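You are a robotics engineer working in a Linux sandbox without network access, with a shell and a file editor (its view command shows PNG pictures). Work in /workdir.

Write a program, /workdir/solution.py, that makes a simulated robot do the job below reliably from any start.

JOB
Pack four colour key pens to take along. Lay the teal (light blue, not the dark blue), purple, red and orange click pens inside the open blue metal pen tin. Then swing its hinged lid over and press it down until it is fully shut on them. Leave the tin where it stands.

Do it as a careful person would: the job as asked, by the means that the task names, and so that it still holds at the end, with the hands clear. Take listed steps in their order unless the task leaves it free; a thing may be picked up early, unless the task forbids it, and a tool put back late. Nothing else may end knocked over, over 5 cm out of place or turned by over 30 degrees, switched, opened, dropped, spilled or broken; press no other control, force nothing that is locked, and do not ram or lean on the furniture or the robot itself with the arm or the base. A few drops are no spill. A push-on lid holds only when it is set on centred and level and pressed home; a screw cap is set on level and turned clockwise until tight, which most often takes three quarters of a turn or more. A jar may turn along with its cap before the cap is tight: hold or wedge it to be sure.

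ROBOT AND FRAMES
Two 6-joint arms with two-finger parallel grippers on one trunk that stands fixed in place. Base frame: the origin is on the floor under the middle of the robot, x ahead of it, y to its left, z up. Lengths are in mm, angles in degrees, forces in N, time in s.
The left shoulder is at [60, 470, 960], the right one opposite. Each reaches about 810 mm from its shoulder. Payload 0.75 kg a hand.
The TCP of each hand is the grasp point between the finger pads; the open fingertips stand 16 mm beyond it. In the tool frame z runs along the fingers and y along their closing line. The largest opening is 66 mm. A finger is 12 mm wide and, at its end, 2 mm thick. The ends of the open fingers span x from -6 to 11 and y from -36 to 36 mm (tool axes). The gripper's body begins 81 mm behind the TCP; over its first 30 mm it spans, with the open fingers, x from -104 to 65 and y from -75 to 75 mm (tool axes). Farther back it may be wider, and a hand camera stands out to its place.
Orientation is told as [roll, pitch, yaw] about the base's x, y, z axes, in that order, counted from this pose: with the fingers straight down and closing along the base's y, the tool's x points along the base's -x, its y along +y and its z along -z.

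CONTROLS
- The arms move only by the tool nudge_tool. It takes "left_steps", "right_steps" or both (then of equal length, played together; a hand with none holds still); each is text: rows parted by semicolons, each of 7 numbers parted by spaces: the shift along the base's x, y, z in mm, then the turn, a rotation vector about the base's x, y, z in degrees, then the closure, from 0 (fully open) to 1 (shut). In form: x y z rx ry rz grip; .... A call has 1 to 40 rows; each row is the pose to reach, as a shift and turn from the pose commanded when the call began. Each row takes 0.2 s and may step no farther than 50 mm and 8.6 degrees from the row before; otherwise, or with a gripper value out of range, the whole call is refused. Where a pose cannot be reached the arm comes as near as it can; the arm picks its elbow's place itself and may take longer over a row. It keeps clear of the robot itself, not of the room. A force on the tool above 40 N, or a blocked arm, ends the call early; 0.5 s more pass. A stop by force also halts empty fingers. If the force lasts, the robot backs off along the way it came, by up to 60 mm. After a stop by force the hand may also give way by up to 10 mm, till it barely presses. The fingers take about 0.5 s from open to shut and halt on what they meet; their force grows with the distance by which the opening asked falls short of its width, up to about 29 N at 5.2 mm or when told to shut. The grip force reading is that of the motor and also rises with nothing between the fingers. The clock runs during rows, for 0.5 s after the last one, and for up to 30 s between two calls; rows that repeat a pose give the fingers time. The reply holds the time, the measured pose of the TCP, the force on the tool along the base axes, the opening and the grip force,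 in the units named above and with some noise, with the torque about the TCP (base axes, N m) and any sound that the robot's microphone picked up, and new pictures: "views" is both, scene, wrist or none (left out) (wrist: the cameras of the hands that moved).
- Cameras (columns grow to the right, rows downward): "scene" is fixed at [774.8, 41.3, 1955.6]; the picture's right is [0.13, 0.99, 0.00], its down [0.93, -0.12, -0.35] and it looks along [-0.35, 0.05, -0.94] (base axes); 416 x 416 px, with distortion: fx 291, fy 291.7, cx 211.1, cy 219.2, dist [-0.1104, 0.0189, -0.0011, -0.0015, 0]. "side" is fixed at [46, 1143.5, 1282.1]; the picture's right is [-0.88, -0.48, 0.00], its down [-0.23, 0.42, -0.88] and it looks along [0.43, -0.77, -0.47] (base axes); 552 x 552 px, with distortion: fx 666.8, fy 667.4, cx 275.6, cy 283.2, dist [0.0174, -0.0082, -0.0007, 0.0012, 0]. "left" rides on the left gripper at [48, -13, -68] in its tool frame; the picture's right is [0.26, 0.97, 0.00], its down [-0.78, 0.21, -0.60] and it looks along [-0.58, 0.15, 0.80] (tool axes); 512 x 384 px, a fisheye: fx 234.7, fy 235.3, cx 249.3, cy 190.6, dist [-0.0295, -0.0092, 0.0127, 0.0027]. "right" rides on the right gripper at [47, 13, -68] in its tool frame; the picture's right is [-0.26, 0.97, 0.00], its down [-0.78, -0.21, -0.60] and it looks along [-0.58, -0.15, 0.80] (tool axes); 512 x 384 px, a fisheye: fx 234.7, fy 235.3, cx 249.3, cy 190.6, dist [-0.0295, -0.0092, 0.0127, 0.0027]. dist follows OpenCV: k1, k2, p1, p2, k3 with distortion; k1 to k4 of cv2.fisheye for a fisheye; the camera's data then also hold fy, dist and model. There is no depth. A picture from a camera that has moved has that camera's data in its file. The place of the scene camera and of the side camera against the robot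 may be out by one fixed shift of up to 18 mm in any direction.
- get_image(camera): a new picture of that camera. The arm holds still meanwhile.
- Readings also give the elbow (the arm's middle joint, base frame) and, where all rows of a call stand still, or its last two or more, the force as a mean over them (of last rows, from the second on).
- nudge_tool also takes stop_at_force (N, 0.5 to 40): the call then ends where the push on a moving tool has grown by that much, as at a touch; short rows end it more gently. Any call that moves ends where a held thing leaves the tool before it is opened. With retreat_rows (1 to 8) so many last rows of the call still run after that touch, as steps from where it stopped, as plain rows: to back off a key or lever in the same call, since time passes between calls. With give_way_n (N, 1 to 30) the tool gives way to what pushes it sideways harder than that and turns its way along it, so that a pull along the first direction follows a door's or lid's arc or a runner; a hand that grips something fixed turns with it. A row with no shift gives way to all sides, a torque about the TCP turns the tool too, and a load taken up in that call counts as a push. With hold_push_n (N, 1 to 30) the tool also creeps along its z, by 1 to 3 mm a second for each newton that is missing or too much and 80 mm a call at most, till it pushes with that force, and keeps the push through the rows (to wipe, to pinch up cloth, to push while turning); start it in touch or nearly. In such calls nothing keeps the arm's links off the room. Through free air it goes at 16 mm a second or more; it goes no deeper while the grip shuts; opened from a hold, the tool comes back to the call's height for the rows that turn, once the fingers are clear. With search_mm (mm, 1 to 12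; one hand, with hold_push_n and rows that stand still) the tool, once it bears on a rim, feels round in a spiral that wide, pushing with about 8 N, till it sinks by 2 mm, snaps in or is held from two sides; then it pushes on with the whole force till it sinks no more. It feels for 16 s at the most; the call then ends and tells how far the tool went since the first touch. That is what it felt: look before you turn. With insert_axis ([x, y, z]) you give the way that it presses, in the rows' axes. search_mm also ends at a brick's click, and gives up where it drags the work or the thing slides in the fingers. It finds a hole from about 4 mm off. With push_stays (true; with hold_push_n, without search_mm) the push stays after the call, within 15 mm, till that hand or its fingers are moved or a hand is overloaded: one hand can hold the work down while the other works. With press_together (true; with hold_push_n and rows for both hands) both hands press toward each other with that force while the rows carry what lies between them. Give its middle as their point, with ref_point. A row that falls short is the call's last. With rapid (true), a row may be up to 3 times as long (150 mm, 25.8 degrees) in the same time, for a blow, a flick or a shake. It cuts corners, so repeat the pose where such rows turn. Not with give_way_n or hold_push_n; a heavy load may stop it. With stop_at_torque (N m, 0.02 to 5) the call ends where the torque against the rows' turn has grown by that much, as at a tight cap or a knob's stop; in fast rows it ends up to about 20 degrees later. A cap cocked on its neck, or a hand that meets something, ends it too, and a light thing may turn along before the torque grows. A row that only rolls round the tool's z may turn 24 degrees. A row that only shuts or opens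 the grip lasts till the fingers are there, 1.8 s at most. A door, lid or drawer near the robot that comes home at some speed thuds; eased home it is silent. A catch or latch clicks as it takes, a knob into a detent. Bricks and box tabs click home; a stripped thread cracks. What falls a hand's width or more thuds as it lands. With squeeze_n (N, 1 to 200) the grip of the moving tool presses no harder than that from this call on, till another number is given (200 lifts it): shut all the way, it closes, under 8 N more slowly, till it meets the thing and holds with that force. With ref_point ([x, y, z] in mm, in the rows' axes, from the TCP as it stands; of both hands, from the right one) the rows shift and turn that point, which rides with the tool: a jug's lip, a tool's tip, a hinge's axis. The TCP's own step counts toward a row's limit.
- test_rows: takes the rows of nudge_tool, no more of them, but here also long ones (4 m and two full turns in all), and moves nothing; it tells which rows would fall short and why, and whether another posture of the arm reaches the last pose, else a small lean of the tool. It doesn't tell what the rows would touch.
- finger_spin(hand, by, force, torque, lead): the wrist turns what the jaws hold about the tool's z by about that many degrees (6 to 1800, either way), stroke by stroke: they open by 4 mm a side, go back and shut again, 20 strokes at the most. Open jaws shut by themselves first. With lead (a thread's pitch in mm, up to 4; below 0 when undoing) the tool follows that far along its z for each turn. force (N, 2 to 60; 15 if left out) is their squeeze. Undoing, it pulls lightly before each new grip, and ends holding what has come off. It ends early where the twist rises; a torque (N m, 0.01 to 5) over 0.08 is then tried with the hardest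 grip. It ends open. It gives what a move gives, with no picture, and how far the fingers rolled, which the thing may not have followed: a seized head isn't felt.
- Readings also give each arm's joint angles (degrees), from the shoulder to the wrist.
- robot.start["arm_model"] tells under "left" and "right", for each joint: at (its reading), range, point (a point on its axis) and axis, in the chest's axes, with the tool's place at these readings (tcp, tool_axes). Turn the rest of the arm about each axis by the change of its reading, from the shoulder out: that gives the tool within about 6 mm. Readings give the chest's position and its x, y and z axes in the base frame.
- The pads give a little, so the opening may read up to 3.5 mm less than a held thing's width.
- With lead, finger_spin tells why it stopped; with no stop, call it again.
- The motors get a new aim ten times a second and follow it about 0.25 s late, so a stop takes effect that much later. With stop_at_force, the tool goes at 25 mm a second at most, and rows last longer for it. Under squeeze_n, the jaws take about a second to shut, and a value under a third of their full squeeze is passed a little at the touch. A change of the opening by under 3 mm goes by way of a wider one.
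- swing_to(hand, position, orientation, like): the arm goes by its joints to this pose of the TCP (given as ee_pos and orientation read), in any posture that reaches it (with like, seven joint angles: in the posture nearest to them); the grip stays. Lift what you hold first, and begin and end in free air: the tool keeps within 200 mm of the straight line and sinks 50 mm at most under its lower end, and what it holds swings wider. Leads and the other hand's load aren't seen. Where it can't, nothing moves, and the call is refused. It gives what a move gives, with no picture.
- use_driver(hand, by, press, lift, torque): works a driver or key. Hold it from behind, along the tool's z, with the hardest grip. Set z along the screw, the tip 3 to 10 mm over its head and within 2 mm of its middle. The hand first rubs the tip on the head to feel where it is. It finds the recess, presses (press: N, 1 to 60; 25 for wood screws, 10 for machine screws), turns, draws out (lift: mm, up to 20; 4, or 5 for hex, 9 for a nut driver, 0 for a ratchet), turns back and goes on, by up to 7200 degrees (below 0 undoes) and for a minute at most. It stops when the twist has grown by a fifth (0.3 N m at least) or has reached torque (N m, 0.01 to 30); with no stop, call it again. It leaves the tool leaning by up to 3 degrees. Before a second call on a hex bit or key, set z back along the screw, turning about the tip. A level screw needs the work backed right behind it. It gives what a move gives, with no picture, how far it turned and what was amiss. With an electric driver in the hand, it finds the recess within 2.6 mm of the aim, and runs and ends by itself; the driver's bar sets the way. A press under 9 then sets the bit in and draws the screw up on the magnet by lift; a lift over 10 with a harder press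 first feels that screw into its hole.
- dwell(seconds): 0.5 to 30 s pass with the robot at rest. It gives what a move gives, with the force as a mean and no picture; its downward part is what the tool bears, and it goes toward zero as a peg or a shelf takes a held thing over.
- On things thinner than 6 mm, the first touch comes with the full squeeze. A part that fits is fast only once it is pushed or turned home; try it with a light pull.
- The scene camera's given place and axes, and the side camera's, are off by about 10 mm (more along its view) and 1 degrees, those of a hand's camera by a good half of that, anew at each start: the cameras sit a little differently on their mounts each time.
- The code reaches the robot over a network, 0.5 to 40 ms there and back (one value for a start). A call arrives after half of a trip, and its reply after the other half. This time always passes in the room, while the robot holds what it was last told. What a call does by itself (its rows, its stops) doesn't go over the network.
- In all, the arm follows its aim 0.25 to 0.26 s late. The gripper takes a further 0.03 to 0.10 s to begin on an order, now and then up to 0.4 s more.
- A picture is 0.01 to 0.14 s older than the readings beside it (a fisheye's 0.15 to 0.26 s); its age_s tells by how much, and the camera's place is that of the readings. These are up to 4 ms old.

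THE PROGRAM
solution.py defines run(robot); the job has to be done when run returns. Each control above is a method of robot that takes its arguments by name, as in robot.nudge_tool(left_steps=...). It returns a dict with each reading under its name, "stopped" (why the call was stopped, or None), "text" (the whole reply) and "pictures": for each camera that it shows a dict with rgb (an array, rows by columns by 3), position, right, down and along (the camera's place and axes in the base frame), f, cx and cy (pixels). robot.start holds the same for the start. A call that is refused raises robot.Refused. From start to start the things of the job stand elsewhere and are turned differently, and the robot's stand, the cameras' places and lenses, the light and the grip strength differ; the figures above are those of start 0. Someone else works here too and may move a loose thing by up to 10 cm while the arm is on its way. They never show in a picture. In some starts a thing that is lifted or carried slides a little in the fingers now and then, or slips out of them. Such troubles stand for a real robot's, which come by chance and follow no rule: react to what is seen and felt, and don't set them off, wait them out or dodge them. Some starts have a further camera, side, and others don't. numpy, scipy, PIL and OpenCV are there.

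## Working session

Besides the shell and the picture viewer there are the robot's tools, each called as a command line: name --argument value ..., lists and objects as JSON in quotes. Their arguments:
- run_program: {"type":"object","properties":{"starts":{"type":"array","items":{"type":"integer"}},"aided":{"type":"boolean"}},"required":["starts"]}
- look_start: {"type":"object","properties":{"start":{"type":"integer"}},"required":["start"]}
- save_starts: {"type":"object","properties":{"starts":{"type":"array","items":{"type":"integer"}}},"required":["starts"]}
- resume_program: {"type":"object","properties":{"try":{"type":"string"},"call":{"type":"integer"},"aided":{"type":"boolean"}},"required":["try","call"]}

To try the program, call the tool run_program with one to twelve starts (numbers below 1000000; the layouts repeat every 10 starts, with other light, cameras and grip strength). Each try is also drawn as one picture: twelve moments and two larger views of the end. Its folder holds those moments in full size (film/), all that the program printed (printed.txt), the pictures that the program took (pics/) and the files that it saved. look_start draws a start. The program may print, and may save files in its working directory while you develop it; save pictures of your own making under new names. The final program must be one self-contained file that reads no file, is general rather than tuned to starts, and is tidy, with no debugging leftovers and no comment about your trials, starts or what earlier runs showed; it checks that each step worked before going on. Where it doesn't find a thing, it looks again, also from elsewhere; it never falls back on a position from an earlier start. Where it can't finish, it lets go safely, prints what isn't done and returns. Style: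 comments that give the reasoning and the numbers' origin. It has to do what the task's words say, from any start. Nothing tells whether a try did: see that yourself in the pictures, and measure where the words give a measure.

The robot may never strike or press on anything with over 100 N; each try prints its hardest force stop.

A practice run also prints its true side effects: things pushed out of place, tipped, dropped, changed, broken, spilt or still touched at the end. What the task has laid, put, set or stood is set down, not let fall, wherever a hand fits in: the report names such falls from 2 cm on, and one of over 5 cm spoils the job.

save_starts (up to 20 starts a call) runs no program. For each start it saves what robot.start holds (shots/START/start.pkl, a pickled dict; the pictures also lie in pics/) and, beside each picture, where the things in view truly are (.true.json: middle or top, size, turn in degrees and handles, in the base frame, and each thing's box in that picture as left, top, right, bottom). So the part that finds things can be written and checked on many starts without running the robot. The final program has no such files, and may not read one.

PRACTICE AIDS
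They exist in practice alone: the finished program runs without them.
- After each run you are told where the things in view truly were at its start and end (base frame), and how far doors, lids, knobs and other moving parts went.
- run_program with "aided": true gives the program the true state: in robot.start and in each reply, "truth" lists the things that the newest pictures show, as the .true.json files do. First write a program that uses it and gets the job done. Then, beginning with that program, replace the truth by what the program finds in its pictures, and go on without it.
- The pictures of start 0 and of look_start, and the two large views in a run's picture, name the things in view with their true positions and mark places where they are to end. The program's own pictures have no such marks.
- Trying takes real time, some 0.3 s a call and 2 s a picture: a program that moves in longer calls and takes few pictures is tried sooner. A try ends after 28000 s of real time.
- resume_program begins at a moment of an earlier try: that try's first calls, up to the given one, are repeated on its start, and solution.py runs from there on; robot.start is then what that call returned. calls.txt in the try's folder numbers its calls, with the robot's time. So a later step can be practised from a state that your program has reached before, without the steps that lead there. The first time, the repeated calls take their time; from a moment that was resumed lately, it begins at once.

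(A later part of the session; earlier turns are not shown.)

run_program --starts '[200,201,202,203,204,205,206,207,208,209]'

```text
start 200: the program ran to its end; ended at 264 s after 156 calls; force stops 0; side effects: none; picture: runs/017_start200/film.png
truly, at the start (base frame, mm): teal click pen middle [315.0, 693.0, 765.0], turned -134.0 degrees; pen tin top [558.0, 504.0, 764.0], turned 58.0 degrees; purple click pen middle [713.0, 506.0, 765.0], turned -112.0 degrees; orange click pen middle [632.0, 328.0, 765.0], turned -32.0 degrees; red click pen middle [422.0, 556.0, 765.0], turned 167.0 degrees; pen tin lid middle [511.0, 533.0, 821.0], turned to 115.0 degrees (shut 0.0, open 115.0); red pen clip middle [465.0, 546.0, 772.0], turned to -0.0 degrees (shut 0.0, open 9.0); pen tin middle [558.0, 504.0, 772.0], turned 58.0 degrees; teal pen clip middle [347.0, 725.0, 772.0], turned to -0.0 degrees (shut 0.0, open 9.0); orange pen clip middle [594.0, 352.0, 772.0], turned to -0.0 degrees (shut 0.0, open 9.0)
truly, at the end (base frame, mm): teal click pen middle [589.0, 481.0, 769.0], turned -119.0 degrees; pen tin top [570.0, 499.0, 764.0], turned 58.0 degrees; purple click pen middle [573.0, 489.0, 769.0], turned -122.0 degrees; orange click pen middle [557.0, 509.0, 769.0], turned 55.0 degrees; red click pen middle [545.0, 510.0, 769.0], turned -125.0 degrees; pen tin lid middle [571.0, 498.0, 786.0], turned to -0.0 degrees (shut 0.0, open 115.0); orange pen clip middle [532.0, 472.0, 777.0], turned to -0.0 degrees (shut 0.0, open 9.0); pen tin middle [570.0, 499.0, 772.0], turned 58.0 degrees; purple pen clip middle [603.0, 523.0, 766.0], turned to -0.0 degrees (shut 0.0, open 9.0); teal pen clip middle [616.0, 517.0, 766.0], turned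 to -0.0 degrees (shut 0.0, open 9.0); orange pen button middle [521.0, 457.0, 769.0], slid to -0.0 (shut 0.0, open 8.0); red pen clip middle [565.0, 551.0, 766.0], turned to -0.0 degrees (shut 0.0, open 9.0); lime green click pen middle [662.0, 616.0, 765.0], turned -34.0 degrees; blue click pen middle [670.0, 628.0, 765.0], turned -37.0 degrees; lime green pen clip middle [629.0, 647.0, 765.0], turned to -0.0 degrees (shut 0.0, open 9.0); blue pen clip middle [630.0, 650.0, 769.0], turned to -0.0 degrees (shut 0.0, open 9.0)
truly, parts that move: pen tin lid turns from 0 (shut) to 115 (open) degrees: 115 at the start, -0 to 115 on the way, -0 at the end; red pen clip turns from 0 (shut) to 9 (open) degrees: -0 at the start, -0 to -0 on the way, -0 at the end; teal pen clip turns from 0 (shut) to 9 (open) degrees: -0 at the start, -0 to -0 on the way, -0 at the end; orange pen clip turns from 0 (shut) to 9 (open) degrees: -0 at the start, -0 to -0 on the way, -0 at the end; blue pen clip turns from 0 (shut) to 9 (open) degrees: -0 at the start, -0 to -0 on the way, -0 at the end; purple pen clip turns from 0 (shut) to 9 (open) degrees: -0 at the start, -0 to -0 on the way, -0 at the end; green pen clip turns from 0 (shut) to 9 (open) degrees: -0 at the start, -0 to -0 on the way, -0 at the end; left table drawer slides from 0 (shut) to 300 (open) mm: 0 at the start, 0 to 0 on the way, 0 at the end
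real 404 s cpu 32 s calls 157

start 201: the program ran to its end; ended at 263 s after 156 calls; force stops 0; side effects: none; picture: runs/017_start201/film.png
truly, at the start (base frame, mm): teal click pen middle [695.0, -461.0, 765.0], turned -62.0 degrees; pen tin top [506.0, -575.0, 764.0], turned 144.0 degrees; purple click pen middle [439.0, -823.0, 765.0], turned -167.0 degrees; orange click pen middle [362.0, -611.0, 765.0], turned 2.0 degrees; red click pen middle [578.0, -400.0, 765.0], turned 67.0 degrees; pen tin lid middle [472.0, -620.0, 821.0], turned to 115.0 degrees (shut 0.0, open 115.0); orange pen clip middle [317.0, -613.0, 772.0], turned to -0.0 degrees (shut 0.0, open 9.0); orange pen button middle [298.0, -613.0, 765.0], slid to -0.0 (shut 0.0, open 8.0); red pen clip middle [561.0, -441.0, 772.0], turned to -0.0 degrees (shut 0.0, open 9.0); pen tin middle [506.0, -575.0, 772.0], turned 144.0 degrees; teal pen clip middle [674.0, -421.0, 772.0], turned to -0.0 degrees (shut 0.0, open 9.0)
truly, at the end (base frame, mm): teal click pen middle [523.0, -552.0, 769.0], turned -37.0 degrees; pen tin top [506.0, -575.0, 764.0], turned 144.0 degrees; purple click pen middle [490.0, -586.0, 769.0], turned 143.0 degrees; orange click pen middle [514.0, -565.0, 769.0], turned -36.0 degrees; red click pen middle [512.0, -576.0, 769.0], turned -36.0 degrees; pen tin lid middle [507.0, -574.0, 786.0], turned to -0.0 degrees (shut 0.0, open 115.0); red pen clip middle [479.0, -545.0, 774.0], turned to -0.0 degrees (shut 0.0, open 9.0); pen tin middle [506.0, -575.0, 772.0], turned 144.0 degrees; orange pen clip middle [483.0, -532.0, 770.0], turned to -0.0 degrees (shut 0.0, open 9.0); teal pen clip middle [483.0, -531.0, 766.0], turned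 to -0.0 degrees (shut 0.0, open 9.0); purple pen clip middle [522.0, -618.0, 766.0], turned to -0.0 degrees (shut 0.0, open 9.0); purple pen button middle [542.0, -624.0, 769.0], slid to -0.0 (shut 0.0, open 8.0); orange pen button middle [463.0, -527.0, 769.0], slid to -0.0 (shut 0.0, open 8.0); lime green pen button middle [580.0, -680.0, 765.0], slid to -0.0 (shut 0.0, open 8.0); blue pen clip middle [579.0, -701.0, 769.0], turned to -0.0 degrees (shut 0.0, open 9.0); blue pen button middle [594.0, -693.0, 765.0], slid to 3.5 (shut 0.0, open 8.0)
truly, parts that move: pen tin lid turns from 0 (shut) to 115 (open) degrees: 115 at the start, -0 to 115 on the way, -0 at the end; orange pen clip turns from 0 (shut) to 9 (open) degrees: -0 at the start, -0 to -0 on the way, -0 at the end; orange pen button slides from 0 (shut) to 8 (open) mm: -0 at the start, -0 to -0 on the way, -0 at the end; red pen clip turns from 0 (shut) to 9 (open) degrees: -0 at the start, -0 to -0 on the way, -0 at the end; teal pen clip turns from 0 (shut) to 9 (open) degrees: -0 at the start, -0 to -0 on the way, -0 at the end; blue pen clip turns from 0 (shut) to 9 (open) degrees: -0 at the start, -0 to -0 on the way, -0 at the end; lime green pen clip turns from 0 (shut) to 9 (open) degrees: -0 at the start, -0 to -0 on the way, -0 at the end; brown pen button slides from 0 (shut) to 8 (open) mm: -0 at the start, -0 to -0 on the way, -0 at the end
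real 405 s cpu 31 s calls 157

start 202: the program ran to its end; ended at 268 s after 155 calls; force stops 0; side effects: none; picture: runs/017_start202/film.png
truly, at the start (base frame, mm): teal click pen middle [598.0, -462.0, 765.0], turned 113.0 degrees; pen tin top [422.0, -527.0, 764.0], turned 22.0 degrees; purple click pen middle [343.0, -862.0, 765.0], turned 19.0 degrees; orange click pen middle [340.0, -710.0, 765.0], turned -47.0 degrees; red click pen middle [718.0, -377.0, 765.0], turned -174.0 degrees; pen tin lid middle [401.0, -475.0, 821.0], turned to 115.0 degrees (shut 0.0, open 115.0); pen tin middle [422.0, -527.0, 772.0], turned 22.0 degrees; orange pen clip middle [309.0, -678.0, 772.0], turned to -0.0 degrees (shut 0.0, open 9.0); teal pen clip middle [616.0, -503.0, 772.0], turned to -0.0 degrees (shut 0.0, open 9.0)
truly, at the end (base frame, mm): teal click pen middle [432.0, -555.0, 769.0], turned -157.0 degrees; pen tin top [423.0, -527.0, 764.0], turned 23.0 degrees; purple click pen middle [416.0, -502.0, 769.0], turned 23.0 degrees; orange click pen middle [422.0, -514.0, 769.0], turned 23.0 degrees; red click pen middle [425.0, -544.0, 769.0], turned -157.0 degrees; pen tin lid middle [423.0, -529.0, 786.0], turned to -0.0 degrees (shut 0.0, open 115.0); red pen clip middle [469.0, -532.0, 772.0], turned to -0.0 degrees (shut 0.0, open 9.0); pen tin middle [423.0, -527.0, 772.0], turned 23.0 degrees; teal pen clip middle [471.0, -531.0, 766.0], turned to -0.0 degrees (shut 0.0, open 9.0); orange pen clip middle [378.0, -525.0, 773.0], turned to -0.0 degrees (shut 0.0, open 9.0); red pen button middle [484.0, -518.0, 769.0], slid to -0.0 (shut 0.0, open 8.0); lime green click pen middle [545.0, -733.0, 765.0], turned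 -124.0 degrees; blue click pen middle [557.0, -741.0, 765.0], turned -127.0 degrees; brown pen button middle [672.0, -675.0, 765.0], slid to -0.0 (shut 0.0, open 8.0); brown pen clip middle [691.0, -683.0, 765.0], turned to -0.0 degrees (shut 0.0, open 9.0); green pen clip middle [702.0, -689.0, 769.0], turned to -0.0 degrees (shut 0.0, open 9.0)
truly, parts that move: pen tin lid turns from 0 (shut) to 115 (open) degrees: 115 at the start, -0 to 115 on the way, -0 at the end; orange pen clip turns from 0 (shut) to 9 (open) degrees: -0 at the start, -0 to -0 on the way, -0 at the end; teal pen clip turns from 0 (shut) to 9 (open) degrees: -0 at the start, -0 to -0 on the way, -0 at the end; brown pen button slides from 0 (shut) to 8 (open) mm: -0 at the start, -0 to -0 on the way, -0 at the end; brown pen clip turns from 0 (shut) to 9 (open) degrees: -0 at the start, -0 to -0 on the way, -0 at the end; green pen clip turns from 0 (shut) to 9 (open) degrees: -0 at the start, -0 to -0 on the way, -0 at the end; red pen clip turns from 0 (shut) to 9 (open) degrees: -0 at the start, -0 to -0 on the way, -0 at the end; orange pen button slides from 0 (shut) to 8 (open) mm: -0 at the start, -0 to -0 on the way, -0 at the end
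real 407 s cpu 30 s calls 156

start 203: the program ran to its end; ended at 269 s after 158 calls; force stops 0; side effects: none; picture: runs/017_start203/film.png
truly, at the start (base frame, mm): teal click pen middle [300.0, 931.0, 765.0], turned 138.0 degrees; pen tin top [476.0, 540.0, 764.0], turned 46.0 degrees; purple click pen middle [701.0, 587.0, 765.0], turned 54.0 degrees; orange click pen middle [619.0, 416.0, 765.0], turned 11.0 degrees; red click pen middle [435.0, 815.0, 765.0], turned -10.0 degrees; pen tin lid middle [436.0, 580.0, 821.0], turned to 115.0 degrees (shut 0.0, open 115.0); pen tin middle [476.0, 540.0, 772.0], turned 46.0 degrees; orange pen button middle [556.0, 404.0, 765.0], slid to -0.0 (shut 0.0, open 8.0); orange pen clip middle [575.0, 407.0, 772.0], turned to -0.0 degrees (shut 0.0, open 9.0); lime green click pen middle [592.0, 686.0, 765.0], turned -34.0 degrees; red pen clip middle [392.0, 823.0, 772.0], turned to -0.0 degrees (shut 0.0, open 9.0); blue click pen middle [599.0, 699.0, 765.0], turned -37.0 degrees; purple pen clip middle [675.0, 550.0, 772.0], turned to -0.0 degrees (shut 0.0, open 9.0)
truly, at the end (base frame, mm): teal click pen middle [503.0, 518.0, 769.0], turned 45.0 degrees; pen tin top [483.0, 535.0, 764.0], turned 46.0 degrees; purple click pen middle [468.0, 541.0, 769.0], turned -137.0 degrees; orange click pen middle [483.0, 538.0, 769.0], turned 46.0 degrees; red click pen middle [495.0, 530.0, 769.0], turned 46.0 degrees; pen tin lid middle [484.0, 534.0, 786.0], turned to -0.0 degrees (shut 0.0, open 115.0); orange pen clip middle [449.0, 509.0, 775.0], turned to -0.0 degrees (shut 0.0, open 9.0); red pen clip middle [459.0, 503.0, 772.0], turned to -0.0 degrees (shut 0.0, open 9.0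); pen tin middle [483.0, 535.0, 772.0], turned 46.0 degrees; teal pen clip middle [477.0, 481.0, 766.0], turned to -0.0 degrees (shut 0.0, open 9.0); red pen button middle [450.0, 484.0, 769.0], slid to -0.0 (shut 0.0, open 8.0); teal pen button middle [458.0, 472.0, 769.0], slid to -0.0 (shut 0.0, open 8.0); purple pen clip middle [496.0, 577.0, 766.0], turned to -0.0 degrees (shut 0.0, open 9.0); orange pen button middle [439.0, 492.0, 769.0], slid to -0.0 (shut 0.0, open 8.0); lime green click pen middle [592.0, 686.0, 765.0], turned -34.0 degrees; blue click pen middle [599.0, 699.0, 765.0], turned -37.0 degrees
truly, parts that move: pen tin lid turns from 0 (shut) to 115 (open) degrees: 115 at the start, -0 to 115 on the way, -0 at the end; orange pen button slides from 0 (shut) to 8 (open) mm: -0 at the start, -0 to -0 on the way, -0 at the end; orange pen clip turns from 0 (shut) to 9 (open) degrees: -0 at the start, -0 to -0 on the way, -0 at the end; red pen clip turns from 0 (shut) to 9 (open) degrees: -0 at the start, -0 to -0 on the way, -0 at the end; purple pen clip turns from 0 (shut) to 9 (open) degrees: -0 at the start, -0 to -0 on the way, -0 at the end; green pen clip turns from 0 (shut) to 9 (open) degrees: -0 at the start, -0 to -0 on the way, -0 at the end; blue pen clip turns from 0 (shut) to 9 (open) degrees: -0 at the start, -0 to -0 on the way, -0 at the end; teal pen clip turns from 0 (shut) to 9 (open) degrees: -0 at the start, -0 to -0 on the way, -0 at the end
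real 411 s cpu 31 s calls 159

start 204: the program ran to its end; ended at 263 s after 155 calls; force stops 0; side effects: none; picture: runs/017_start204/film.png
truly, at the start (base frame, mm): teal click pen middle [699.0, -452.0, 765.0], turned -117.0 degrees; pen tin top [421.0, -562.0, 764.0], turned 126.0 degrees; purple click pen middle [415.0, -861.0, 765.0], turned -172.0 degrees; orange click pen middle [236.0, -674.0, 765.0], turned 20.0 degrees; red click pen middle [614.0, -584.0, 765.0], turned 19.0 degrees; pen tin lid middle [375.0, -595.0, 821.0], turned to 115.0 degrees (shut 0.0, open 115.0); pen tin middle [421.0, -562.0, 772.0], turned 126.0 degrees
truly, at the end (base frame, mm): teal click pen middle [423.0, -558.0, 769.0], turned 122.0 degrees; pen tin top [438.0, -550.0, 764.0], turned 123.0 degrees; purple click pen middle [413.0, -564.0, 771.0], turned 124.0 degrees; orange click pen middle [436.0, -553.0, 769.0], turned -58.0 degrees; red click pen middle [461.0, -536.0, 769.0], turned -56.0 degrees; pen tin lid middle [440.0, -549.0, 786.0], turned to -0.0 degrees (shut 0.0, open 115.0); pen tin middle [438.0, -550.0, 772.0], turned 123.0 degrees; orange pen clip middle [406.0, -519.0, 770.0], turned to -0.0 degrees (shut 0.0, open 9.0); red pen button middle [425.0, -483.0, 769.0], slid to -0.0 (shut 0.0, open 8.0); purple pen clip middle [435.0, -603.0, 766.0], turned to -0.0 degrees (shut 0.0, open 9.0); lime green pen button middle [580.0, -680.0, 765.0], slid to -0.0 (shut 0.0, open 8.0); blue pen clip middle [579.0, -701.0, 769.0], turned to -0.0 degrees (shut 0.0, open 9.0); lime green pen clip middle [576.0, -700.0, 765.0], turned to -0.0 degrees (shut 0.0, open 9.0); lime green click pen middle [545.0, -733.0, 765.0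], turned -124.0 degrees; blue click pen middle [557.0, -741.0, 765.0], turned -127.0 degrees; green pen clip middle [702.0, -689.0, 769.0], turned to -0.0 degrees (shut 0.0, open 9.0)
truly, parts that move: pen tin lid turns from 0 (shut) to 115 (open) degrees: 115 at the start, -0 to 115 on the way, -0 at the end; red pen button slides from 0 (shut) to 8 (open) mm: -0 at the start, -0 to -0 on the way, -0 at the end; blue pen clip turns from 0 (shut) to 9 (open) degrees: -0 at the start, -0 to -0 on the way, -0 at the end; purple pen clip turns from 0 (shut) to 9 (open) degrees: -0 at the start, -0 to -0 on the way, -0 at the end; orange pen clip turns from 0 (shut) to 9 (open) degrees: -0 at the start, -0 to -0 on the way, -0 at the end; red pen clip turns from 0 (shut) to 9 (open) degrees: -0 at the start, -0 to -0 on the way, -0 at the end; orange pen button slides from 0 (shut) to 8 (open) mm: -0 at the start, -0 to -0 on the way, -0 at the end; tabbed bible pages turns from 0 (shut) to 180 (open) degrees: -0 at the start, -0 to -0 on the way, -0 at the end
real 393 s cpu 30 s calls 156

start 205: the program ran to its end; ended at 312 s after 180 calls; force stops 0; side effects: none; picture: runs/017_start205/film.png
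truly, at the start (base frame, mm): teal click pen middle [483.0, 588.0, 765.0], turned 38.0 degrees; pen tin top [526.0, 457.0, 764.0], turned -131.0 degrees; purple click pen middle [719.0, 480.0, 765.0], turned -155.0 degrees; orange click pen middle [618.0, 368.0, 765.0], turned 153.0 degrees; red click pen middle [491.0, 735.0, 765.0], turned -142.0 degrees; pen tin lid middle [569.0, 420.0, 821.0], turned to 115.0 degrees (shut 0.0, open 115.0); teal pen clip middle [448.0, 561.0, 772.0], turned to -0.0 degrees (shut 0.0, open 9.0); pen tin middle [526.0, 457.0, 772.0], turned -131.0 degrees
truly, at the end (base frame, mm): teal click pen middle [528.0, 459.0, 769.0], turned 50.0 degrees; pen tin top [528.0, 456.0, 764.0], turned -132.0 degrees; purple click pen middle [533.0, 442.0, 769.0], turned -126.0 degrees; orange click pen middle [509.0, 473.0, 769.0], turned 50.0 degrees; red click pen middle [546.0, 435.0, 769.0], turned -129.0 degrees; pen tin lid middle [527.0, 457.0, 786.0], turned to -0.0 degrees (shut 0.0, open 115.0); pen tin middle [528.0, 456.0, 772.0], turned -132.0 degrees; orange pen clip middle [476.0, 443.0, 766.0], turned to -0.0 degrees (shut 0.0, open 9.0); teal pen clip middle [504.0, 421.0, 766.0], turned to -0.0 degrees (shut 0.0, open 9.0); orange pen button middle [468.0, 424.0, 769.0], slid to -0.0 (shut 0.0, open 8.0); purple pen clip middle [565.0, 474.0, 766.0], turned to -0.0 degrees (shut 0.0, open 9.0); teal pen button middle [487.0, 410.0, 769.0], slid to -0.0 (shut 0.0, open 8.0); purple pen button middle [571.0, 493.0, 769.0], slid to -0.0 (shut 0.0, open 8.0); red pen clip middle [579.0, 465.0, 771.0], turned to -0.0 degrees (shut 0.0, open 9.0); red pen button middle [586.0, 484.0, 769.0], slid to -0.0 (shut 0.0, open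 8.0); lime green pen button middle [610.0, 651.0, 765.0], slid to -0.0 (shut 0.0, open 8.0)
truly, parts that move: pen tin lid turns from 0 (shut) to 115 (open) degrees: 115 at the start, -0 to 115 on the way, -0 at the end; teal pen clip turns from 0 (shut) to 9 (open) degrees: -0 at the start, -0 to -0 on the way, -0 at the end; orange pen clip turns from 0 (shut) to 9 (open) degrees: -0 at the start, -0 to -0 on the way, -0 at the end; lime green pen button slides from 0 (shut) to 8 (open) mm: -0 at the start, -0 to -0 on the way, -0 at the end; orange pen button slides from 0 (shut) to 8 (open) mm: -0 at the start, -0 to -0 on the way, -0 at the end; blue pen clip turns from 0 (shut) to 9 (open) degrees: -0 at the start, -0 to -0 on the way, -0 at the end; lime green pen clip turns from 0 (shut) to 9 (open) degrees: -0 at the start, -0 to -0 on the way, -0 at the end; blue pen button slides from 0 (shut) to 8 (open) mm: 3.5 at the start, 3.5 to 3.5 on the way, 3.5 at the end
real 477 s cpu 33 s calls 181

start 206: the program ran to its end; ended at 280 s after 160 calls; force stops 0; side effects: none; picture: runs/017_start206/film.png
truly, at the start (base frame, mm): teal click pen middle [732.0, -457.0, 765.0], turned -39.0 degrees; pen tin top [510.0, -539.0, 764.0], turned 172.0 degrees; purple click pen middle [368.0, -779.0, 765.0], turned 153.0 degrees; orange click pen middle [374.0, -647.0, 765.0], turned -90.0 degrees; red click pen middle [635.0, -331.0, 765.0], turned 149.0 degrees; pen tin lid middle [503.0, -595.0, 821.0], turned to 115.0 degrees (shut 0.0, open 115.0); orange pen clip middle [374.0, -603.0, 772.0], turned to -0.0 degrees (shut 0.0, open 9.0); pen tin middle [510.0, -539.0, 772.0], turned 172.0 degrees; red pen clip middle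 [674.0, -354.0, 772.0], turned to -0.0 degrees (shut 0.0, open 9.0)
truly, at the end (base frame, mm): teal click pen middle [505.0, -553.0, 769.0], turned 177.0 degrees; pen tin top [511.0, -539.0, 764.0], turned 172.0 degrees; purple click pen middle [503.0, -565.0, 769.0], turned 174.0 degrees; orange click pen middle [505.0, -539.0, 769.0], turned 174.0 degrees; red click pen middle [505.0, -518.0, 769.0], turned 168.0 degrees; pen tin lid middle [511.0, -537.0, 786.0], turned to -0.0 degrees (shut 0.0, open 115.0); pen tin middle [511.0, -539.0, 772.0], turned 172.0 degrees; red pen clip middle [547.0, -534.0, 766.0], turned to -0.0 degrees (shut 0.0, open 9.0); red pen button middle [567.0, -532.0, 769.0], slid to -0.0 (shut 0.0, open 8.0); teal pen clip middle [550.0, -563.0, 769.0], turned to -0.0 degrees (shut 0.0, open 9.0); purple pen clip middle [547.0, -576.0, 766.0], turned to -0.0 degrees (shut 0.0, open 9.0); purple pen button middle [567.0, -571.0, 769.0], slid to -0.0 (shut 0.0, open 8.0); lime green pen button middle [651.0, -609.0, 765.0], slid to -0.0 (shut 0.0, open 8.0); blue pen clip middle [650.0, -631.0, 769.0], turned to -0.0 degrees (shut 0.0, open 9.0); lime green click pen middle [616.0, -663.0, 765.0], turned -124.0 degrees; blue pen button middle [664.0, -622.0, 765.0], slid to 3.5 (shut 0.0, open 8.0)
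truly, parts that move: pen tin lid turns from 0 (shut) to 115 (open) degrees: 115 at the start, -0 to 115 on the way, -0 at the end; orange pen clip turns from 0 (shut) to 9 (open) degrees: -0 at the start, -0 to -0 on the way, -0 at the end; red pen clip turns from 0 (shut) to 9 (open) degrees: -0 at the start, -0 to -0 on the way, -0 at the end; lime green pen button slides from 0 (shut) to 8 (open) mm: -0 at the start, -0 to -0 on the way, -0 at the end; blue pen clip turns from 0 (shut) to 9 (open) degrees: -0 at the start, -0 to -0 on the way, -0 at the end; blue pen button slides from 0 (shut) to 8 (open) mm: 3.5 at the start, 3.5 to 3.5 on the way, 3.5 at the end; purple pen clip turns from 0 (shut) to 9 (open) degrees: -0 at the start, -0 to -0 on the way, -0 at the end; purple pen button slides from 0 (shut) to 8 (open) mm: -0 at the start, -0 to -0 on the way, -0 at the end
real 421 s cpu 29 s calls 161

start 207: the program ran to its end; ended at 275 s after 157 calls; force stops 0; side effects: none; picture: runs/017_start207/film.png
truly, at the start (base frame, mm): teal click pen middle [421.0, 811.0, 765.0], turned -177.0 degrees; pen tin top [496.0, 526.0, 764.0], turned 139.0 degrees; purple click pen middle [713.0, 579.0, 765.0], turned -16.0 degrees; orange click pen middle [673.0, 365.0, 765.0], turned -155.0 degrees; red click pen middle [278.0, 657.0, 765.0], turned -26.0 degrees; pen tin lid middle [460.0, 484.0, 821.0], turned to 115.0 degrees (shut 0.0, open 115.0); pen tin middle [496.0, 526.0, 772.0], turned 139.0 degrees; red pen clip middle [238.0, 676.0, 772.0], turned to -0.0 degrees (shut 0.0, open 9.0); red pen button middle [221.0, 685.0, 765.0], slid to -0.0 (shut 0.0, open 8.0)
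truly, at the end (base frame, mm): teal click pen middle [505.0, 541.0, 769.0], turned 145.0 degrees; pen tin top [501.0, 529.0, 764.0], turned 140.0 degrees; purple click pen middle [481.0, 511.0, 769.0], turned 143.0 degrees; orange click pen middle [488.0, 518.0, 769.0], turned 143.0 degrees; red click pen middle [497.0, 525.0, 769.0], turned -38.0 degrees; pen tin lid middle [501.0, 530.0, 786.0], turned to -0.0 degrees (shut 0.0, open 115.0); orange pen clip middle [525.0, 494.0, 775.0], turned to -0.0 degrees (shut 0.0, open 9.0); pen tin middle [501.0, 529.0, 772.0], turned 140.0 degrees; red pen clip middle [458.0, 548.0, 774.0], turned to -0.0 degrees (shut 0.0, open 9.0); teal pen clip middle [538.0, 510.0, 766.0], turned to -0.0 degrees (shut 0.0, open 9.0); red pen button middle [446.0, 564.0, 769.0], slid to -0.0 (shut 0.0, open 8.0); purple pen clip middle [512.0, 479.0, 766.0], turned to -0.0 degrees (shut 0.0, open 9.0); lime green click pen middle [592.0, 686.0, 765.0], turned -34.0 degrees; blue click pen middle [599.0, 698.0, 765.0], turned -37.0 degrees; lime green pen clip middle [559.0, 717.0, 765.0], turned to -0.0 degrees (shut 0.0, open 9.0); blue pen clip middle [560.0, 720.0, 769.0], turned to -0.0 degrees (shut 0.0, open 9.0)
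truly, parts that move: pen tin lid turns from 0 (shut) to 115 (open) degrees: 115 at the start, -0 to 115 on the way, -0 at the end; red pen clip turns from 0 (shut) to 9 (open) degrees: -0 at the start, -0 to -0 on the way, -0 at the end; red pen button slides from 0 (shut) to 8 (open) mm: -0 at the start, -0 to -0 on the way, -0 at the end; purple pen clip turns from 0 (shut) to 9 (open) degrees: -0 at the start, -0 to -0 on the way, -0 at the end; blue pen clip turns from 0 (shut) to 9 (open) degrees: -0 at the start, -0 to -0 on the way, -0 at the end; teal pen clip turns from 0 (shut) to 9 (open) degrees: -0 at the start, -0 to -0 on the way, -0 at the end; green pen clip turns from 0 (shut) to 9 (open) degrees: -0 at the start, -0 to -0 on the way, -0 at the end; left table drawer slides from 0 (shut) to 300 (open) mm: 0 at the start, 0 to 0 on the way, 0 at the end
real 460 s cpu 32 s calls 158

start 208: the program ran to its end; ended at 273 s after 157 calls; force stops 0; side effects: none; picture: runs/017_start208/film.png
truly, at the start (base frame, mm): teal click pen middle [395.0, 751.0, 765.0], turned 126.0 degrees; pen tin top [462.0, 544.0, 764.0], turned -138.0 degrees; purple click pen middle [695.0, 463.0, 765.0], turned -30.0 degrees; orange click pen middle [680.0, 364.0, 765.0], turned 104.0 degrees; red click pen middle [289.0, 717.0, 765.0], turned 120.0 degrees; pen tin lid middle [499.0, 502.0, 821.0], turned to 115.0 degrees (shut 0.0, open 115.0); pen tin middle [462.0, 544.0, 772.0], turned -138.0 degrees; red pen clip middle [311.0, 678.0, 772.0], turned to -0.0 degrees (shut 0.0, open 9.0); teal pen button middle [433.0, 700.0, 765.0], slid to -0.0 (shut 0.0, open 8.0); teal pen clip middle [422.0, 715.0, 772.0], turned to -0.0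 degrees (shut 0.0, open 9.0); purple pen clip middle [657.0, 486.0, 772.0], turned to -0.0 degrees (shut 0.0, open 9.0); lime green pen clip middle [559.0, 717.0, 765.0], turned to -0.0 degrees (shut 0.0, open 9.0); blue pen clip middle [560.0, 721.0, 769.0], turned to -0.0 degrees (shut 0.0, open 9.0); lime green click pen middle [592.0, 686.0, 765.0], turned -34.0 degrees; blue click pen middle [599.0, 699.0, 765.0], turned -37.0 degrees
truly, at the end (base frame, mm): teal click pen middle [444.0, 564.0, 769.0], turned 42.0 degrees; pen tin top [461.0, 545.0, 764.0], turned -138.0 degrees; purple click pen middle [450.0, 555.0, 769.0], turned 42.0 degrees; orange click pen middle [467.0, 529.0, 769.0], turned -138.0 degrees; red click pen middle [480.0, 524.0, 769.0], turned 40.0 degrees; pen tin lid middle [460.0, 546.0, 786.0], turned to -0.0 degrees (shut 0.0, open 115.0); purple pen clip middle [413.0, 529.0, 774.0], turned to -0.0 degrees (shut 0.0, open 9.0); pen tin middle [461.0, 545.0, 772.0], turned -138.0 degrees; teal pen clip middle [406.0, 539.0, 766.0], turned to -0.0 degrees (shut 0.0, open 9.0); red pen clip middle [449.0, 492.0, 775.0], turned to -0.0 degrees (shut 0.0, open 9.0); teal pen button middle [397.0, 521.0, 769.0], slid to -0.0 (shut 0.0, open 8.0); purple pen button middle [402.0, 512.0, 769.0], slid to -0.0 (shut 0.0, open 8.0); orange pen clip middle [505.0, 554.0, 768.0], turned to -0.0 degrees (shut 0.0, open 9.0); red pen button middle [431.0, 482.0, 769.0], slid to -0.0 (shut 0.0, open 8.0); lime green click pen middle [592.0, 686.0, 765.0], turned -34.0 degrees; lime green pen clip middle [559.0, 717.0, 765.0], turned to -0.0 degrees (shut 0.0, open 9.0)
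truly, parts that move: pen tin lid turns from 0 (shut) to 115 (open) degrees: 115 at the start, -0 to 115 on the way, -0 at the end; red pen clip turns from 0 (shut) to 9 (open) degrees: -0 at the start, -0 to -0 on the way, -0 at the end; teal pen button slides from 0 (shut) to 8 (open) mm: -0 at the start, -0 to -0 on the way, -0 at the end; teal pen clip turns from 0 (shut) to 9 (open) degrees: -0 at the start, -0 to -0 on the way, -0 at the end; purple pen clip turns from 0 (shut) to 9 (open) degrees: -0 at the start, -0 to -0 on the way, -0 at the end; lime green pen clip turns from 0 (shut) to 9 (open) degrees: -0 at the start, -0 to -0 on the way, -0 at the end; blue pen clip turns from 0 (shut) to 9 (open) degrees: -0 at the start, -0 to -0 on the way, -0 at the end; orange pen clip turns from 0 (shut) to 9 (open) degrees: -0 at the start, -0 to -0 on the way, -0 at the end
real 415 s cpu 28 s calls 158

start 209: the program ran to its end; ended at 288 s after 161 calls; force stops 0; side effects: none; picture: runs/017_start209/film.png
truly, at the start (base frame, mm): teal click pen middle [709.0, -536.0, 765.0], turned -157.0 degrees; pen tin top [495.0, -636.0, 764.0], turned 45.0 degrees; purple click pen middle [315.0, -774.0, 765.0], turned 43.0 degrees; orange click pen middle [369.0, -862.0, 765.0], turned 26.0 degrees; red click pen middle [503.0, -496.0, 765.0], turned 53.0 degrees; pen tin lid middle [455.0, -597.0, 821.0], turned to 115.0 degrees (shut 0.0, open 115.0); red pen clip middle [476.0, -532.0, 772.0], turned to -0.0 degrees (shut 0.0, open 9.0); red pen button middle [464.0, -548.0, 765.0], slid to -0.0 (shut 0.0, open 8.0); pen tin middle [495.0, -636.0, 772.0], turned 45.0 degrees
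truly, at the end (base frame, mm): teal click pen middle [514.0, -652.0, 769.0], turned 42.0 degrees; pen tin top [497.0, -638.0, 764.0], turned 45.0 degrees; purple click pen middle [497.0, -649.0, 769.0], turned -138.0 degrees; orange click pen middle [486.0, -626.0, 769.0], turned 45.0 degrees; red click pen middle [473.0, -624.0, 769.0], turned -135.0 degrees; pen tin lid middle [498.0, -639.0, 786.0], turned to -0.0 degrees (shut 0.0, open 115.0); pen tin middle [497.0, -638.0, 772.0], turned 45.0 degrees; purple pen clip middle [535.0, -624.0, 766.0], turned to -0.0 degrees (shut 0.0, open 9.0); orange pen clip middle [451.0, -655.0, 775.0], turned to -0.0 degrees (shut 0.0, open 9.0); purple pen button middle [544.0, -606.0, 769.0], slid to -0.0 (shut 0.0, open 8.0); red pen clip middle [501.0, -588.0, 773.0], turned to -0.0 degrees (shut 0.0, open 9.0); blue pen clip middle [579.0, -701.0, 769.0], turned to -0.0 degrees (shut 0.0, open 9.0); orange pen button middle [440.0, -671.0, 769.0], slid to -0.0 (shut 0.0, open 8.0); red pen button middle [519.0, -579.0, 769.0], slid to -0.0 (shut 0.0, open 8.0); lime green pen clip middle [576.0, -700.0, 765.0], turned to -0.0 degrees (shut 0.0, open 9.0); lime green click pen middle [545.0, -733.0, 765.0], turned -124.0 degrees
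truly, parts that move: pen tin lid turns from 0 (shut) to 115 (open) degrees: 115 at the start, -0 to 115 on the way, -0 at the end; red pen clip turns from 0 (shut) to 9 (open) degrees: -0 at the start, -0 to -0 on the way, -0 at the end; red pen button slides from 0 (shut) to 8 (open) mm: -0 at the start, -0 to -0 on the way, -0 at the end; blue pen clip turns from 0 (shut) to 9 (open) degrees: -0 at the start, -0 to -0 on the way, -0 at the end; green pen clip turns from 0 (shut) to 9 (open) degrees: -0 at the start, -0 to -0 on the way, -0 at the end; purple pen clip turns from 0 (shut) to 9 (open) degrees: -0 at the start, -0 to -0 on the way, -0 at the end; purple pen button slides from 0 (shut) to 8 (open) mm: -0 at the start, -0 to -0 on the way, -0 at the end; orange pen clip turns from 0 (shut) to 9 (open) degrees: -0 at the start, -0 to -0 on the way, -0 at the end
real 432 s cpu 32 s calls 162
```

```bash
cd /workdir; for d in runs/017_*; do echo "== $d"; grep -E "calibration|near|shut|lifted|searched|PRINT|sound" $d/dbg.txt | cut -c1-110 | awk '{printf "%s | ", $0} END {print ""}' | sed 's/  */ /g' | cut -c1-1300; done
```

```text
== runs/017_start200
[24] calibration 1986 tin [554.8 504.9 58.6 115. ] 0.9876026 | [32] near [ 0.2 -0.1 0. ] -1.7 q 0.95 | [35] shut 8.7 [ 1.2 0.5 -0.5] | [36] lifted 8.6 [-1.3 -1.5 -1.8 -0.8 0.9 -0.1] | [61] near [0.1 0.8 0. ] -0.6 q 0.99 | [64] shut 8.5 [-0.8 0.1 0.7] | [65] lifted 8.6 [-1.3 1.5 3.3 0. 0.3 0.5] | [90] near [ 1.9 -0.2 0. ] -0.4 q 0.98 | [93] shut 8.9 [ 1.9 0.1 -0. ] | [94] lifted 8.9 [-2. 0.1 -1.4 -0.4 0.5 0.2] | [119] near [ 0.6 -0.1 -0. ] -0.2 q 0.60 | [122] shut 8.5 [1.4 0.6 1. ] | [123] lifted 8.5 [ 2. 0.7 4. 0.1 -0.3 0.2] | [153] [sound] 153 heard: click | [156] PRINT real 404 s cpu 32 s calls 157 | 
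== runs/017_start201
[24] calibration 2227 tin [ 499.7 -584. 142.6 115. ] 0.9765166 | [32] near [ 1.9 -1.1 -0. ] -1.0 q 0.90 | [35] shut 8.5 [1.3 0. 0.4] | [36] lifted 8.5 [-6.2 -1.6 -4.6 -0.1 1.6 0.5] | [61] near [1.3 0.1 0. ] -0.6 q 0.97 | [64] shut 8.7 [-2.5 -0.2 -1.6] | [65] lifted 8.7 [ 2.1 -0.1 2.3 -0.2 -0.4 0.3] | [90] near [ 0.3 1.6 -0. ] -0.2 q 0.98 | [93] shut 8.6 [ 0.1 1.3 -1. ] | [94] lifted 8.6 [ 1.2 0. 2.1 0. -0. 0.4] | [119] near [1.9 0.9 0. ] -1.6 q 0.78 | [122] shut 8.9 [ 0.8 0.3 -1.2] | [123] lifted 8.9 [-1.1 -0.3 -2.4 0.5 0.9 0.2] | [154] [sound] 154 heard: click | [156] PRINT real 405 s cpu 31 s calls 157 | 
== runs/017_start202
[24] calibration 2512 tin [ 424.6 -516.7 23. 115. ] 0.98323166 | [32] near [ 0.2 -0.9 0. ] 1.0 q 0.85 | [35] shut 8.7 [-1.2 -0.3 -0.8] | [36] lifted 8.7 [ 0.3 -1.1 2.4 -0.2 0.1 -0.2] | [61] near [1.6 1.4 0. ] -0.4 q 0.98 | [64] shut 8.9 [-0.6 1.2 0.7] | [65] lifted 8.9 [ 1.7 -1.5 0.6 -0.4 -0.1 0.2] | [90] near [-0.8 0.4 -0. ] 0.8 q 0.99 | [93] shut 8.8 [-1.1 0.8 -0. ] | [94] lifted 8.8 [ 2.2 1.2 1.5 0.3 -0.1 0.1] | [119] near [ 1.1 -1.6 0. ] -0.2 q 0.96 | [122] shut 8.9 [-0.9 2.6 0.7] | [123] lifted 8.9 [-0.4 1.4 -3.4 0.2 0.7 0.3] | [153] [sound] 153 heard: click | [155] PRINT real 407 s cpu 30 s calls 156 | 
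== runs/017_start203
[24] calibration 2705 tin [487.7 534.5 44.8 115. ] 0.9832051 | [33] near [-1.2 1.2 -0. ] 0.9 q 0.99 | [36] shut 8.4 [ 0.5 2.2 -1.2] | [37] lifted 8.4 [-2. -3.1 -1.8 -0.8 0.6 -0.2] | [63] near [-1.7 -2.8 -0. ] 0.5 q 1.00 | [66] shut 8.9 [ 1.1 0.8 -1.9] | [67] lifted 8.9 [-4.8 3.3 -0.6 -0. 0.7 0.2] | [92] near [ 1.3 -0.1 -0. ] 0.2 q 0.99 | [95] shut 8.8 [ 0.3 -0.5 -1.5] | [96] lifted 8.8 [-1.3 -0.4 -0.1 -0.2 0. -0.1] | [121] near [-0. 0.4 -0. ] 0.6 q 0.98 | [124] shut 8.7 [-0.8 1. -2. ] | [125] lifted 8.7 [ 2.9 1.1 5.7 0.1 -0.3 0.2] | [156] [sound] 156 heard: click | [158] PRINT real 411 s cpu 31 s calls 159 | 
== runs/017_start204
[24] calibration 2727 tin [ 417.6 -561. 126.4 115. ] 0.9812379 | [32] near [-0. 1. 0.] -0.0 q 0.80 | [35] shut 8.7 [ 1.2 0. -0.5] | [36] lifted 8.7 [-2.7 0.4 0.4 0.1 0.2 -0.4] | [61] near [ 0.8 0.8 -0. ] -0.3 q 0.99 | [64] shut 8.8 [-0.3 -0.9 -0.4] | [65] lifted 8.8 [ 0.7 -1.1 2.2 0.2 -0.3 -0.2] | [90] near [ 0.7 0.6 -0. ] 0.2 q 0.98 | [93] shut 8.5 [-0.9 -0.4 -0.9] | [94] lifted 8.5 [ 2.1 -1.4 5.5 -0.3 -0.4 0.1] | [119] near [ 0.5 2.3 -0. ] -0.7 q 0.61 | [122] shut 8.8 [ 0.8 -3.9 -0.1] | [123] lifted 8.7 [ 0.7 -2.6 -1.2 0.5 0.1 0.1] | [153] [sound] 153 heard: click | [155] PRINT real 393 s cpu 30 s calls 156 | 
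== runs/017_start205
[24] calibration 1897 tin [514.3 471.6 230.8 115. ] 0.98349863 | [32] near [ 0.6 0.5 -0. ] -0.0 q 0.93 | [35] shut 8.5 [ 0.1 0. -0.9] | [36] lifted 8.5 [ 1.4 -0.1 0.2 -0.3 0.2 -0. ] | [75] near [-0.2 0.3 0. ] -1.4 q 0.99 | [78] shut 8.4 [ 1.2 -3.4 0.4] | [79] lifted 8.4 [-0.3 0. 2.6 -0. 0. 0.2] | [113] near [0.7 0.1 0. ] -0.3 q 1.00 | [116] shut 8.6 [ 0.8 3.5 -1.1] | [117] lifted 8.6 [-0. 1.5 2.5 -0.3 0. 0.1] | [143] near [-4.5 1. 0. ] -0.9 q 0.76 | [146] shut 8.7 [ 1.4 -0.5 0.3] | [147] lifted 8.7 [ 2.2 -2.9 2.3 0.1 -0.7 -0. ] | [178] [sound] 178 heard: click | [180] PRINT real 477 s cpu 33 s calls 181 | 
== runs/017_start206
[24] calibration 1819 tin [ 510.3 -545.6 171.8 115. ] 0.97109044 | [33] near [-4.5 1.1 -0. ] 0.1 q 0.99 | [36] shut 8.7 [-0.4 0.1 -0.1] | [37] lifted 8.7 [-1.4 -2.4 2.4 0.1 -0. -0. ] | [63] near [ 1.2 -0.5 -0. ] -0.0 q 1.00 | [66] shut 8.8 [-1.4 -1.2 -1.3] | [67] lifted 8.8 [ 0.7 -1.3 1.8 0.1 -0.1 -0.3] | [92] near [ 0.6 -0.2 0. ] 1.0 q 1.00 | [95] shut 8.8 [-0.5 -0.2 0.3] | [96] lifted 8.8 [ 3.3 0.5 7.5 0.2 -0.9 0.3] | [122] near [-0.7 2.8 -0. ] 0.7 q 0.93 | [125] shut 8.9 [ 1. 0.7 -0.4] | [126] lifted 8.9 [ 0.6 -1.5 -1.9 0.3 -0. 0. ] | [158] [sound] 158 heard: click | [160] PRINT real 421 s cpu 29 s calls 161 | 
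== runs/017_start207
[24] calibration 2491 tin [500. 529.6 140. 115. ] 0.98471344 | [32] near [ 1.2 0.3 -0. ] -1.1 q 0.96 | [35] shut 8.9 [ 0.7 -0.7 0.1] | [36] lifted 8.9 [-0.1 0.2 0.1 -0.4 -0. 0.5] | [62] near [-4.2 0.7 -0. ] -0.8 q 0.85 | [65] shut 9.0 [ 1. -2.3 0.1] | [66] lifted 9.0 [ 0.5 -2.5 1.1 -0.1 -0.1 0.1] | [92] near [ 3. -1.1 0. ] 0.4 q 0.96 | [95] shut 8.7 [-0.5 -0.5 -0.1] | [96] lifted 8.7 [ 1.6 1.1 -1.6 -0.3 0.2 -0.2] | [121] near [0.2 1. 0. ] -0.7 q 0.72 | [124] shut 8.7 [ 0.3 -2.4 0.4] | [125] lifted 8.7 [ 1.4 -0.9 5.8 -0.2 -0.6 -0.1] | [155] [sound] 155 heard: click | [157] PRINT real 460 s cpu 32 s calls 158 | 
== runs/017_start208
[24] calibration 2030 tin [465. 539.9 221.5 115. ] 0.9853193 | [33] near [-0.9 0.4 -0. ] 0.4 q 0.97 | [36] shut 8.5 [ 0.5 0. -0.9] | [37] lifted 8.5 [ 1.9 1.3 -1.3 -0. -0.2 -0.3] | [62] near [ 1.5 -0.4 -0. ] -1.0 q 0.97 | [65] shut 8.8 [ 0.3 0.3 -1.4] | [66] lifted 8.8 [-1.3 1.9 1.3 0.3 0.1 0.6] | [91] near [-1. 0.7 0. ] 0.0 q 0.98 | [94] shut 8.6 [ 1.3 0.3 -1.5] | [95] lifted 8.6 [ 0.7 -0.1 -3. -0.6 0.6 -0.2] | [120] near [-0.3 -1. -0. ] -0.2 q 0.98 | [123] shut 8.6 [ 0.7 -1.2 -1. ] | [124] lifted 8.6 [-5.8 0.2 -5.3 0. 1.6 -0. ] | [155] [sound] 155 heard: click | [157] PRINT real 415 s cpu 28 s calls 158 | 
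== runs/017_start209
[24] calibration 2263 tin [ 497. -631.1 46. 115. ] 0.98044705 | [33] near [-3.8 -0.2 0. ] 0.9 q 0.95 | [36] shut 8.9 [ 2.8 1.1 -1.6] | [37] lifted 8.9 [ 1.2 0.8 5.5 0.1 -0.2 -0.5] | [64] near [-0.6 -1.7 -0. ] 0.4 q 1.00 | [67] shut 8.8 [ 0.9 1.1 -1.9] | [68] lifted 8.8 [ 1.5 -0.2 0.2 0.2 -0. 0. ] | [95] near [ 0.3 -2.7 -0. ] 2.0 q 0.79 | [98] shut 8.8 [ 0.7 -0.5 -1.8] | [99] lifted 8.8 [ 1.6 0.8 2.1 -0. 0. -0.2] | [125] near [ 0.3 -0.1 0. ] -0.3 q 0.76 | [128] shut 8.8 [ 0.3 1.1 -1.4] | [129] lifted 8.8 [ 2.2 -2. 4. -0.5 -0.4 0.4] | [159] [sound] 159 heard: click | [161] PRINT real 432 s cpu 32 s calls 162 | 
```

```bash
cd /workdir; cat runs/017_start204/dbg.txt | cut -c1-130
```

```text
[24] calibration 2727 tin [ 417.6 -561.   126.4  115. ] 0.9812379
[27] teal [ 696.6 -443.8  765. ] q 0.96 [13, 180, -14, -12, 0.0] cost 1.4
[32]   near [-0.  1.  0.] -0.0 q 0.80
[35]   shut 8.7 [ 1.2  0.  -0.5]
[36]   lifted 8.7 [-2.7  0.4  0.4  0.1  0.2 -0.4]
[40]   tin [ 0.6  0.2 -0.4  0. ] 0.97
[46]   lane -13 3 (-13, 17) room 11.5 down 5 [-0.3 -2.9  0.9]
[47]   lane -13 3 (-13, 17) room 11.5 down 0 [ 0.2 -2.7  1.7]
[49]   out [-0.5 -1.2  0.1]
[53]   tin [ 1.2  1.8 -0.2  0. ] 0.99
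[53]     teal [-75.2 -12.8  69.7  -8.6] q 0.99
[56] purple [ 417.8 -859.4  765. ] q 0.99 [3, 180, 0, 0, 0.0] cost 0.0
[61]   near [ 0.8  0.8 -0. ] -0.3 q 0.99
[64]   shut 8.8 [-0.3 -0.9 -0.4]
[65]   lifted 8.8 [ 0.7 -1.1  2.2  0.2 -0.3 -0.2]
[69]   tin [ 0.  -0.2  0.2  0. ] 0.97
[75]   lane 5 9 (-15, 17) room 11.5 down 5 [ 0.9 -0.4 -0.9]
[76]   lane 5 9 (-15, 17) room 11.5 down 0 [ 0.5 -0.5  0.6]
[78]   out [-1.7 -1.4  0.8]
[82]   tin [ 7.9  5.1 -2.  -1.1] 0.98
[82]     teal [-75.8  -2.7  69.2  -3.8] q 0.98
[82]     purple [-73.9  14.7  71.1  18.7] q 0.99
[85] red [ 608.4 -582.3  765. ] q 0.99 [3, 0, 0, 0, 0.0] cost 0.0
[90]   near [ 0.7  0.6 -0. ] 0.2 q 0.98
[93]   shut 8.5 [-0.9 -0.4 -0.9]
[94]   lifted 8.5 [ 2.1 -1.4  5.5 -0.3 -0.4  0.1]
[98]   tin [ 0.6 -0.9 -0.2 -0.4] 0.97
[104]   lane -15 0 (-15, 17) room 7.7 down 5 [-2.6 -1.4  2.2]
[105]   lane -15 0 (-15, 17) room 7.7 down 0 [-2.8 -1.6  1.1]
[107]   out [-1.5 -0.6 -0.3]
[111]   tin [ 2.2  1.8 -0.4  0. ] 0.98
[111]     teal [-75.2   5.6  69.7  11. ] q 0.96
[111]     purple [-73.6  22.7  71.4  22.1] q 0.99
[111]     red [ 74.6 -14.7 -70.4 -18. ] q 1.00
[114] orange [ 231.2 -674.7  765. ] q 0.98 [3, 0, 0, 0, 0.0] cost 0.0
[119]   near [ 0.5  2.3 -0. ] -0.7 q 0.61
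[122]   shut 8.8 [ 0.8 -3.9 -0.1]
[123]   lifted 8.7 [ 0.7 -2.6 -1.2  0.5  0.1  0.1]
[127]   tin [0. 0. 0. 0.] 0.97
[133]   lane -4 6 (-15, 17) room 8.3 down 5 [-0.4 -0.8 -0.5]
[134]   lane -4 6 (-15, 17) room 8.3 down 0 [-0.5 -0.8 -0.7]
[136]   out [-1.8 -1.7 -0.3]
[140]   tin [ 3.8  3.5  0.2 -0.8] 0.98
[140]     teal [-75.   19.1  70.   17.5] q 0.98
[140]     purple [-74.5  29.8  70.5  28.7] q 0.98
[140]     red [ 73.8 -25.5 -71.2 -27.1] q 1.00
[140]     orange [ 73.3   1.9 -71.7   4.1] q 1.00
[144]   lid 115 [-2.8 -2.5  4.5]
[145]   lid 100 [-3.3 -2.6  4.1]
[146]   lid 85 [-2.5 -2.4  4.4]
[147]   lid 70 [-2.5 -3.5  4.4]
[148]   lid 55 [-2.3 -3.3  4.5]
[149]   lid 40 [-4.  -5.2  4.8]
[150]   lid 25 [-3.8 -4.9  4.7]
[153]    [sound] 153 heard: click
[153]   press 1 [ 1.4  2.9 -2.4] True
[155] PRINT real 393 s cpu 30 s calls 156
```

```bash
cd /workdir; ls runs/017_start204; for d in runs/017_*; do echo -n "$d: "; grep -E "^\[[0-9]+\] (teal|purple|red|orange) " $d/dbg.txt | sed -E 's/^\[[0-9]+\] //; s/ q .*//; s/ +765\. *\]/]/' | tr '\n' ' '; echo; done; cat runs/017_start204/calls.txt | head -8 | cut -c1-200
```

```text
cal.pkl
calls.txt
dbg.txt
film
film.png
log.pkl
pics
printed.txt
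solution.py
runs/017_start200: teal [314.8 697.7] purple [711.1 511.8] red [422.1 556.2] orange [627.7 329.7] 
runs/017_start201: teal [ 689.7 -471.7] purple [ 432.5 -830.8] red [ 573.9 -413.2] orange [ 352.6 -618.7] 
runs/017_start202: teal [ 601.9 -454.5] purple [ 348.7 -854.9] red [ 725.9 -362.] orange [ 343.9 -700.2] 
runs/017_start203: teal [318.2 924.7] purple [712.4 578.3] red [447.2 811.2] orange [627.  409.2] 
runs/017_start204: teal [ 696.6 -443.8] purple [ 417.8 -859.4] red [ 608.4 -582.3] orange [ 231.2 -674.7] 
runs/017_start205: teal [465. 601.] purple [712.6 502.8] red [473.6 752.5] orange [612.2 383.2] 
runs/017_start206: teal [ 733.9 -464.6] purple [ 369.1 -785.5] red [ 642.4 -341.1] orange [ 373.8 -650.5] 
runs/017_start207: teal [426.9 815.3] purple [716.6 584.1] red [278.4 660.4] orange [682.9 372.9] 
runs/017_start208: teal [400.7 745.7] purple [696.4 459.6] red [294.1 711.6] orange [683.6 354.9] 
runs/017_start209: teal [ 716.3 -527.6] purple [ 315.4 -774.3] red [ 500.7 -494.1] orange [ 370.5 -859.3] 
1 3.6 s nudge_tool
2 4.6 s dwell
3 4.6 s get_image
4 7.2 s nudge_tool
5 8.2 s dwell
6 8.2 s get_image
7 10.8 s nudge_tool
8 11.8 s dwell
```

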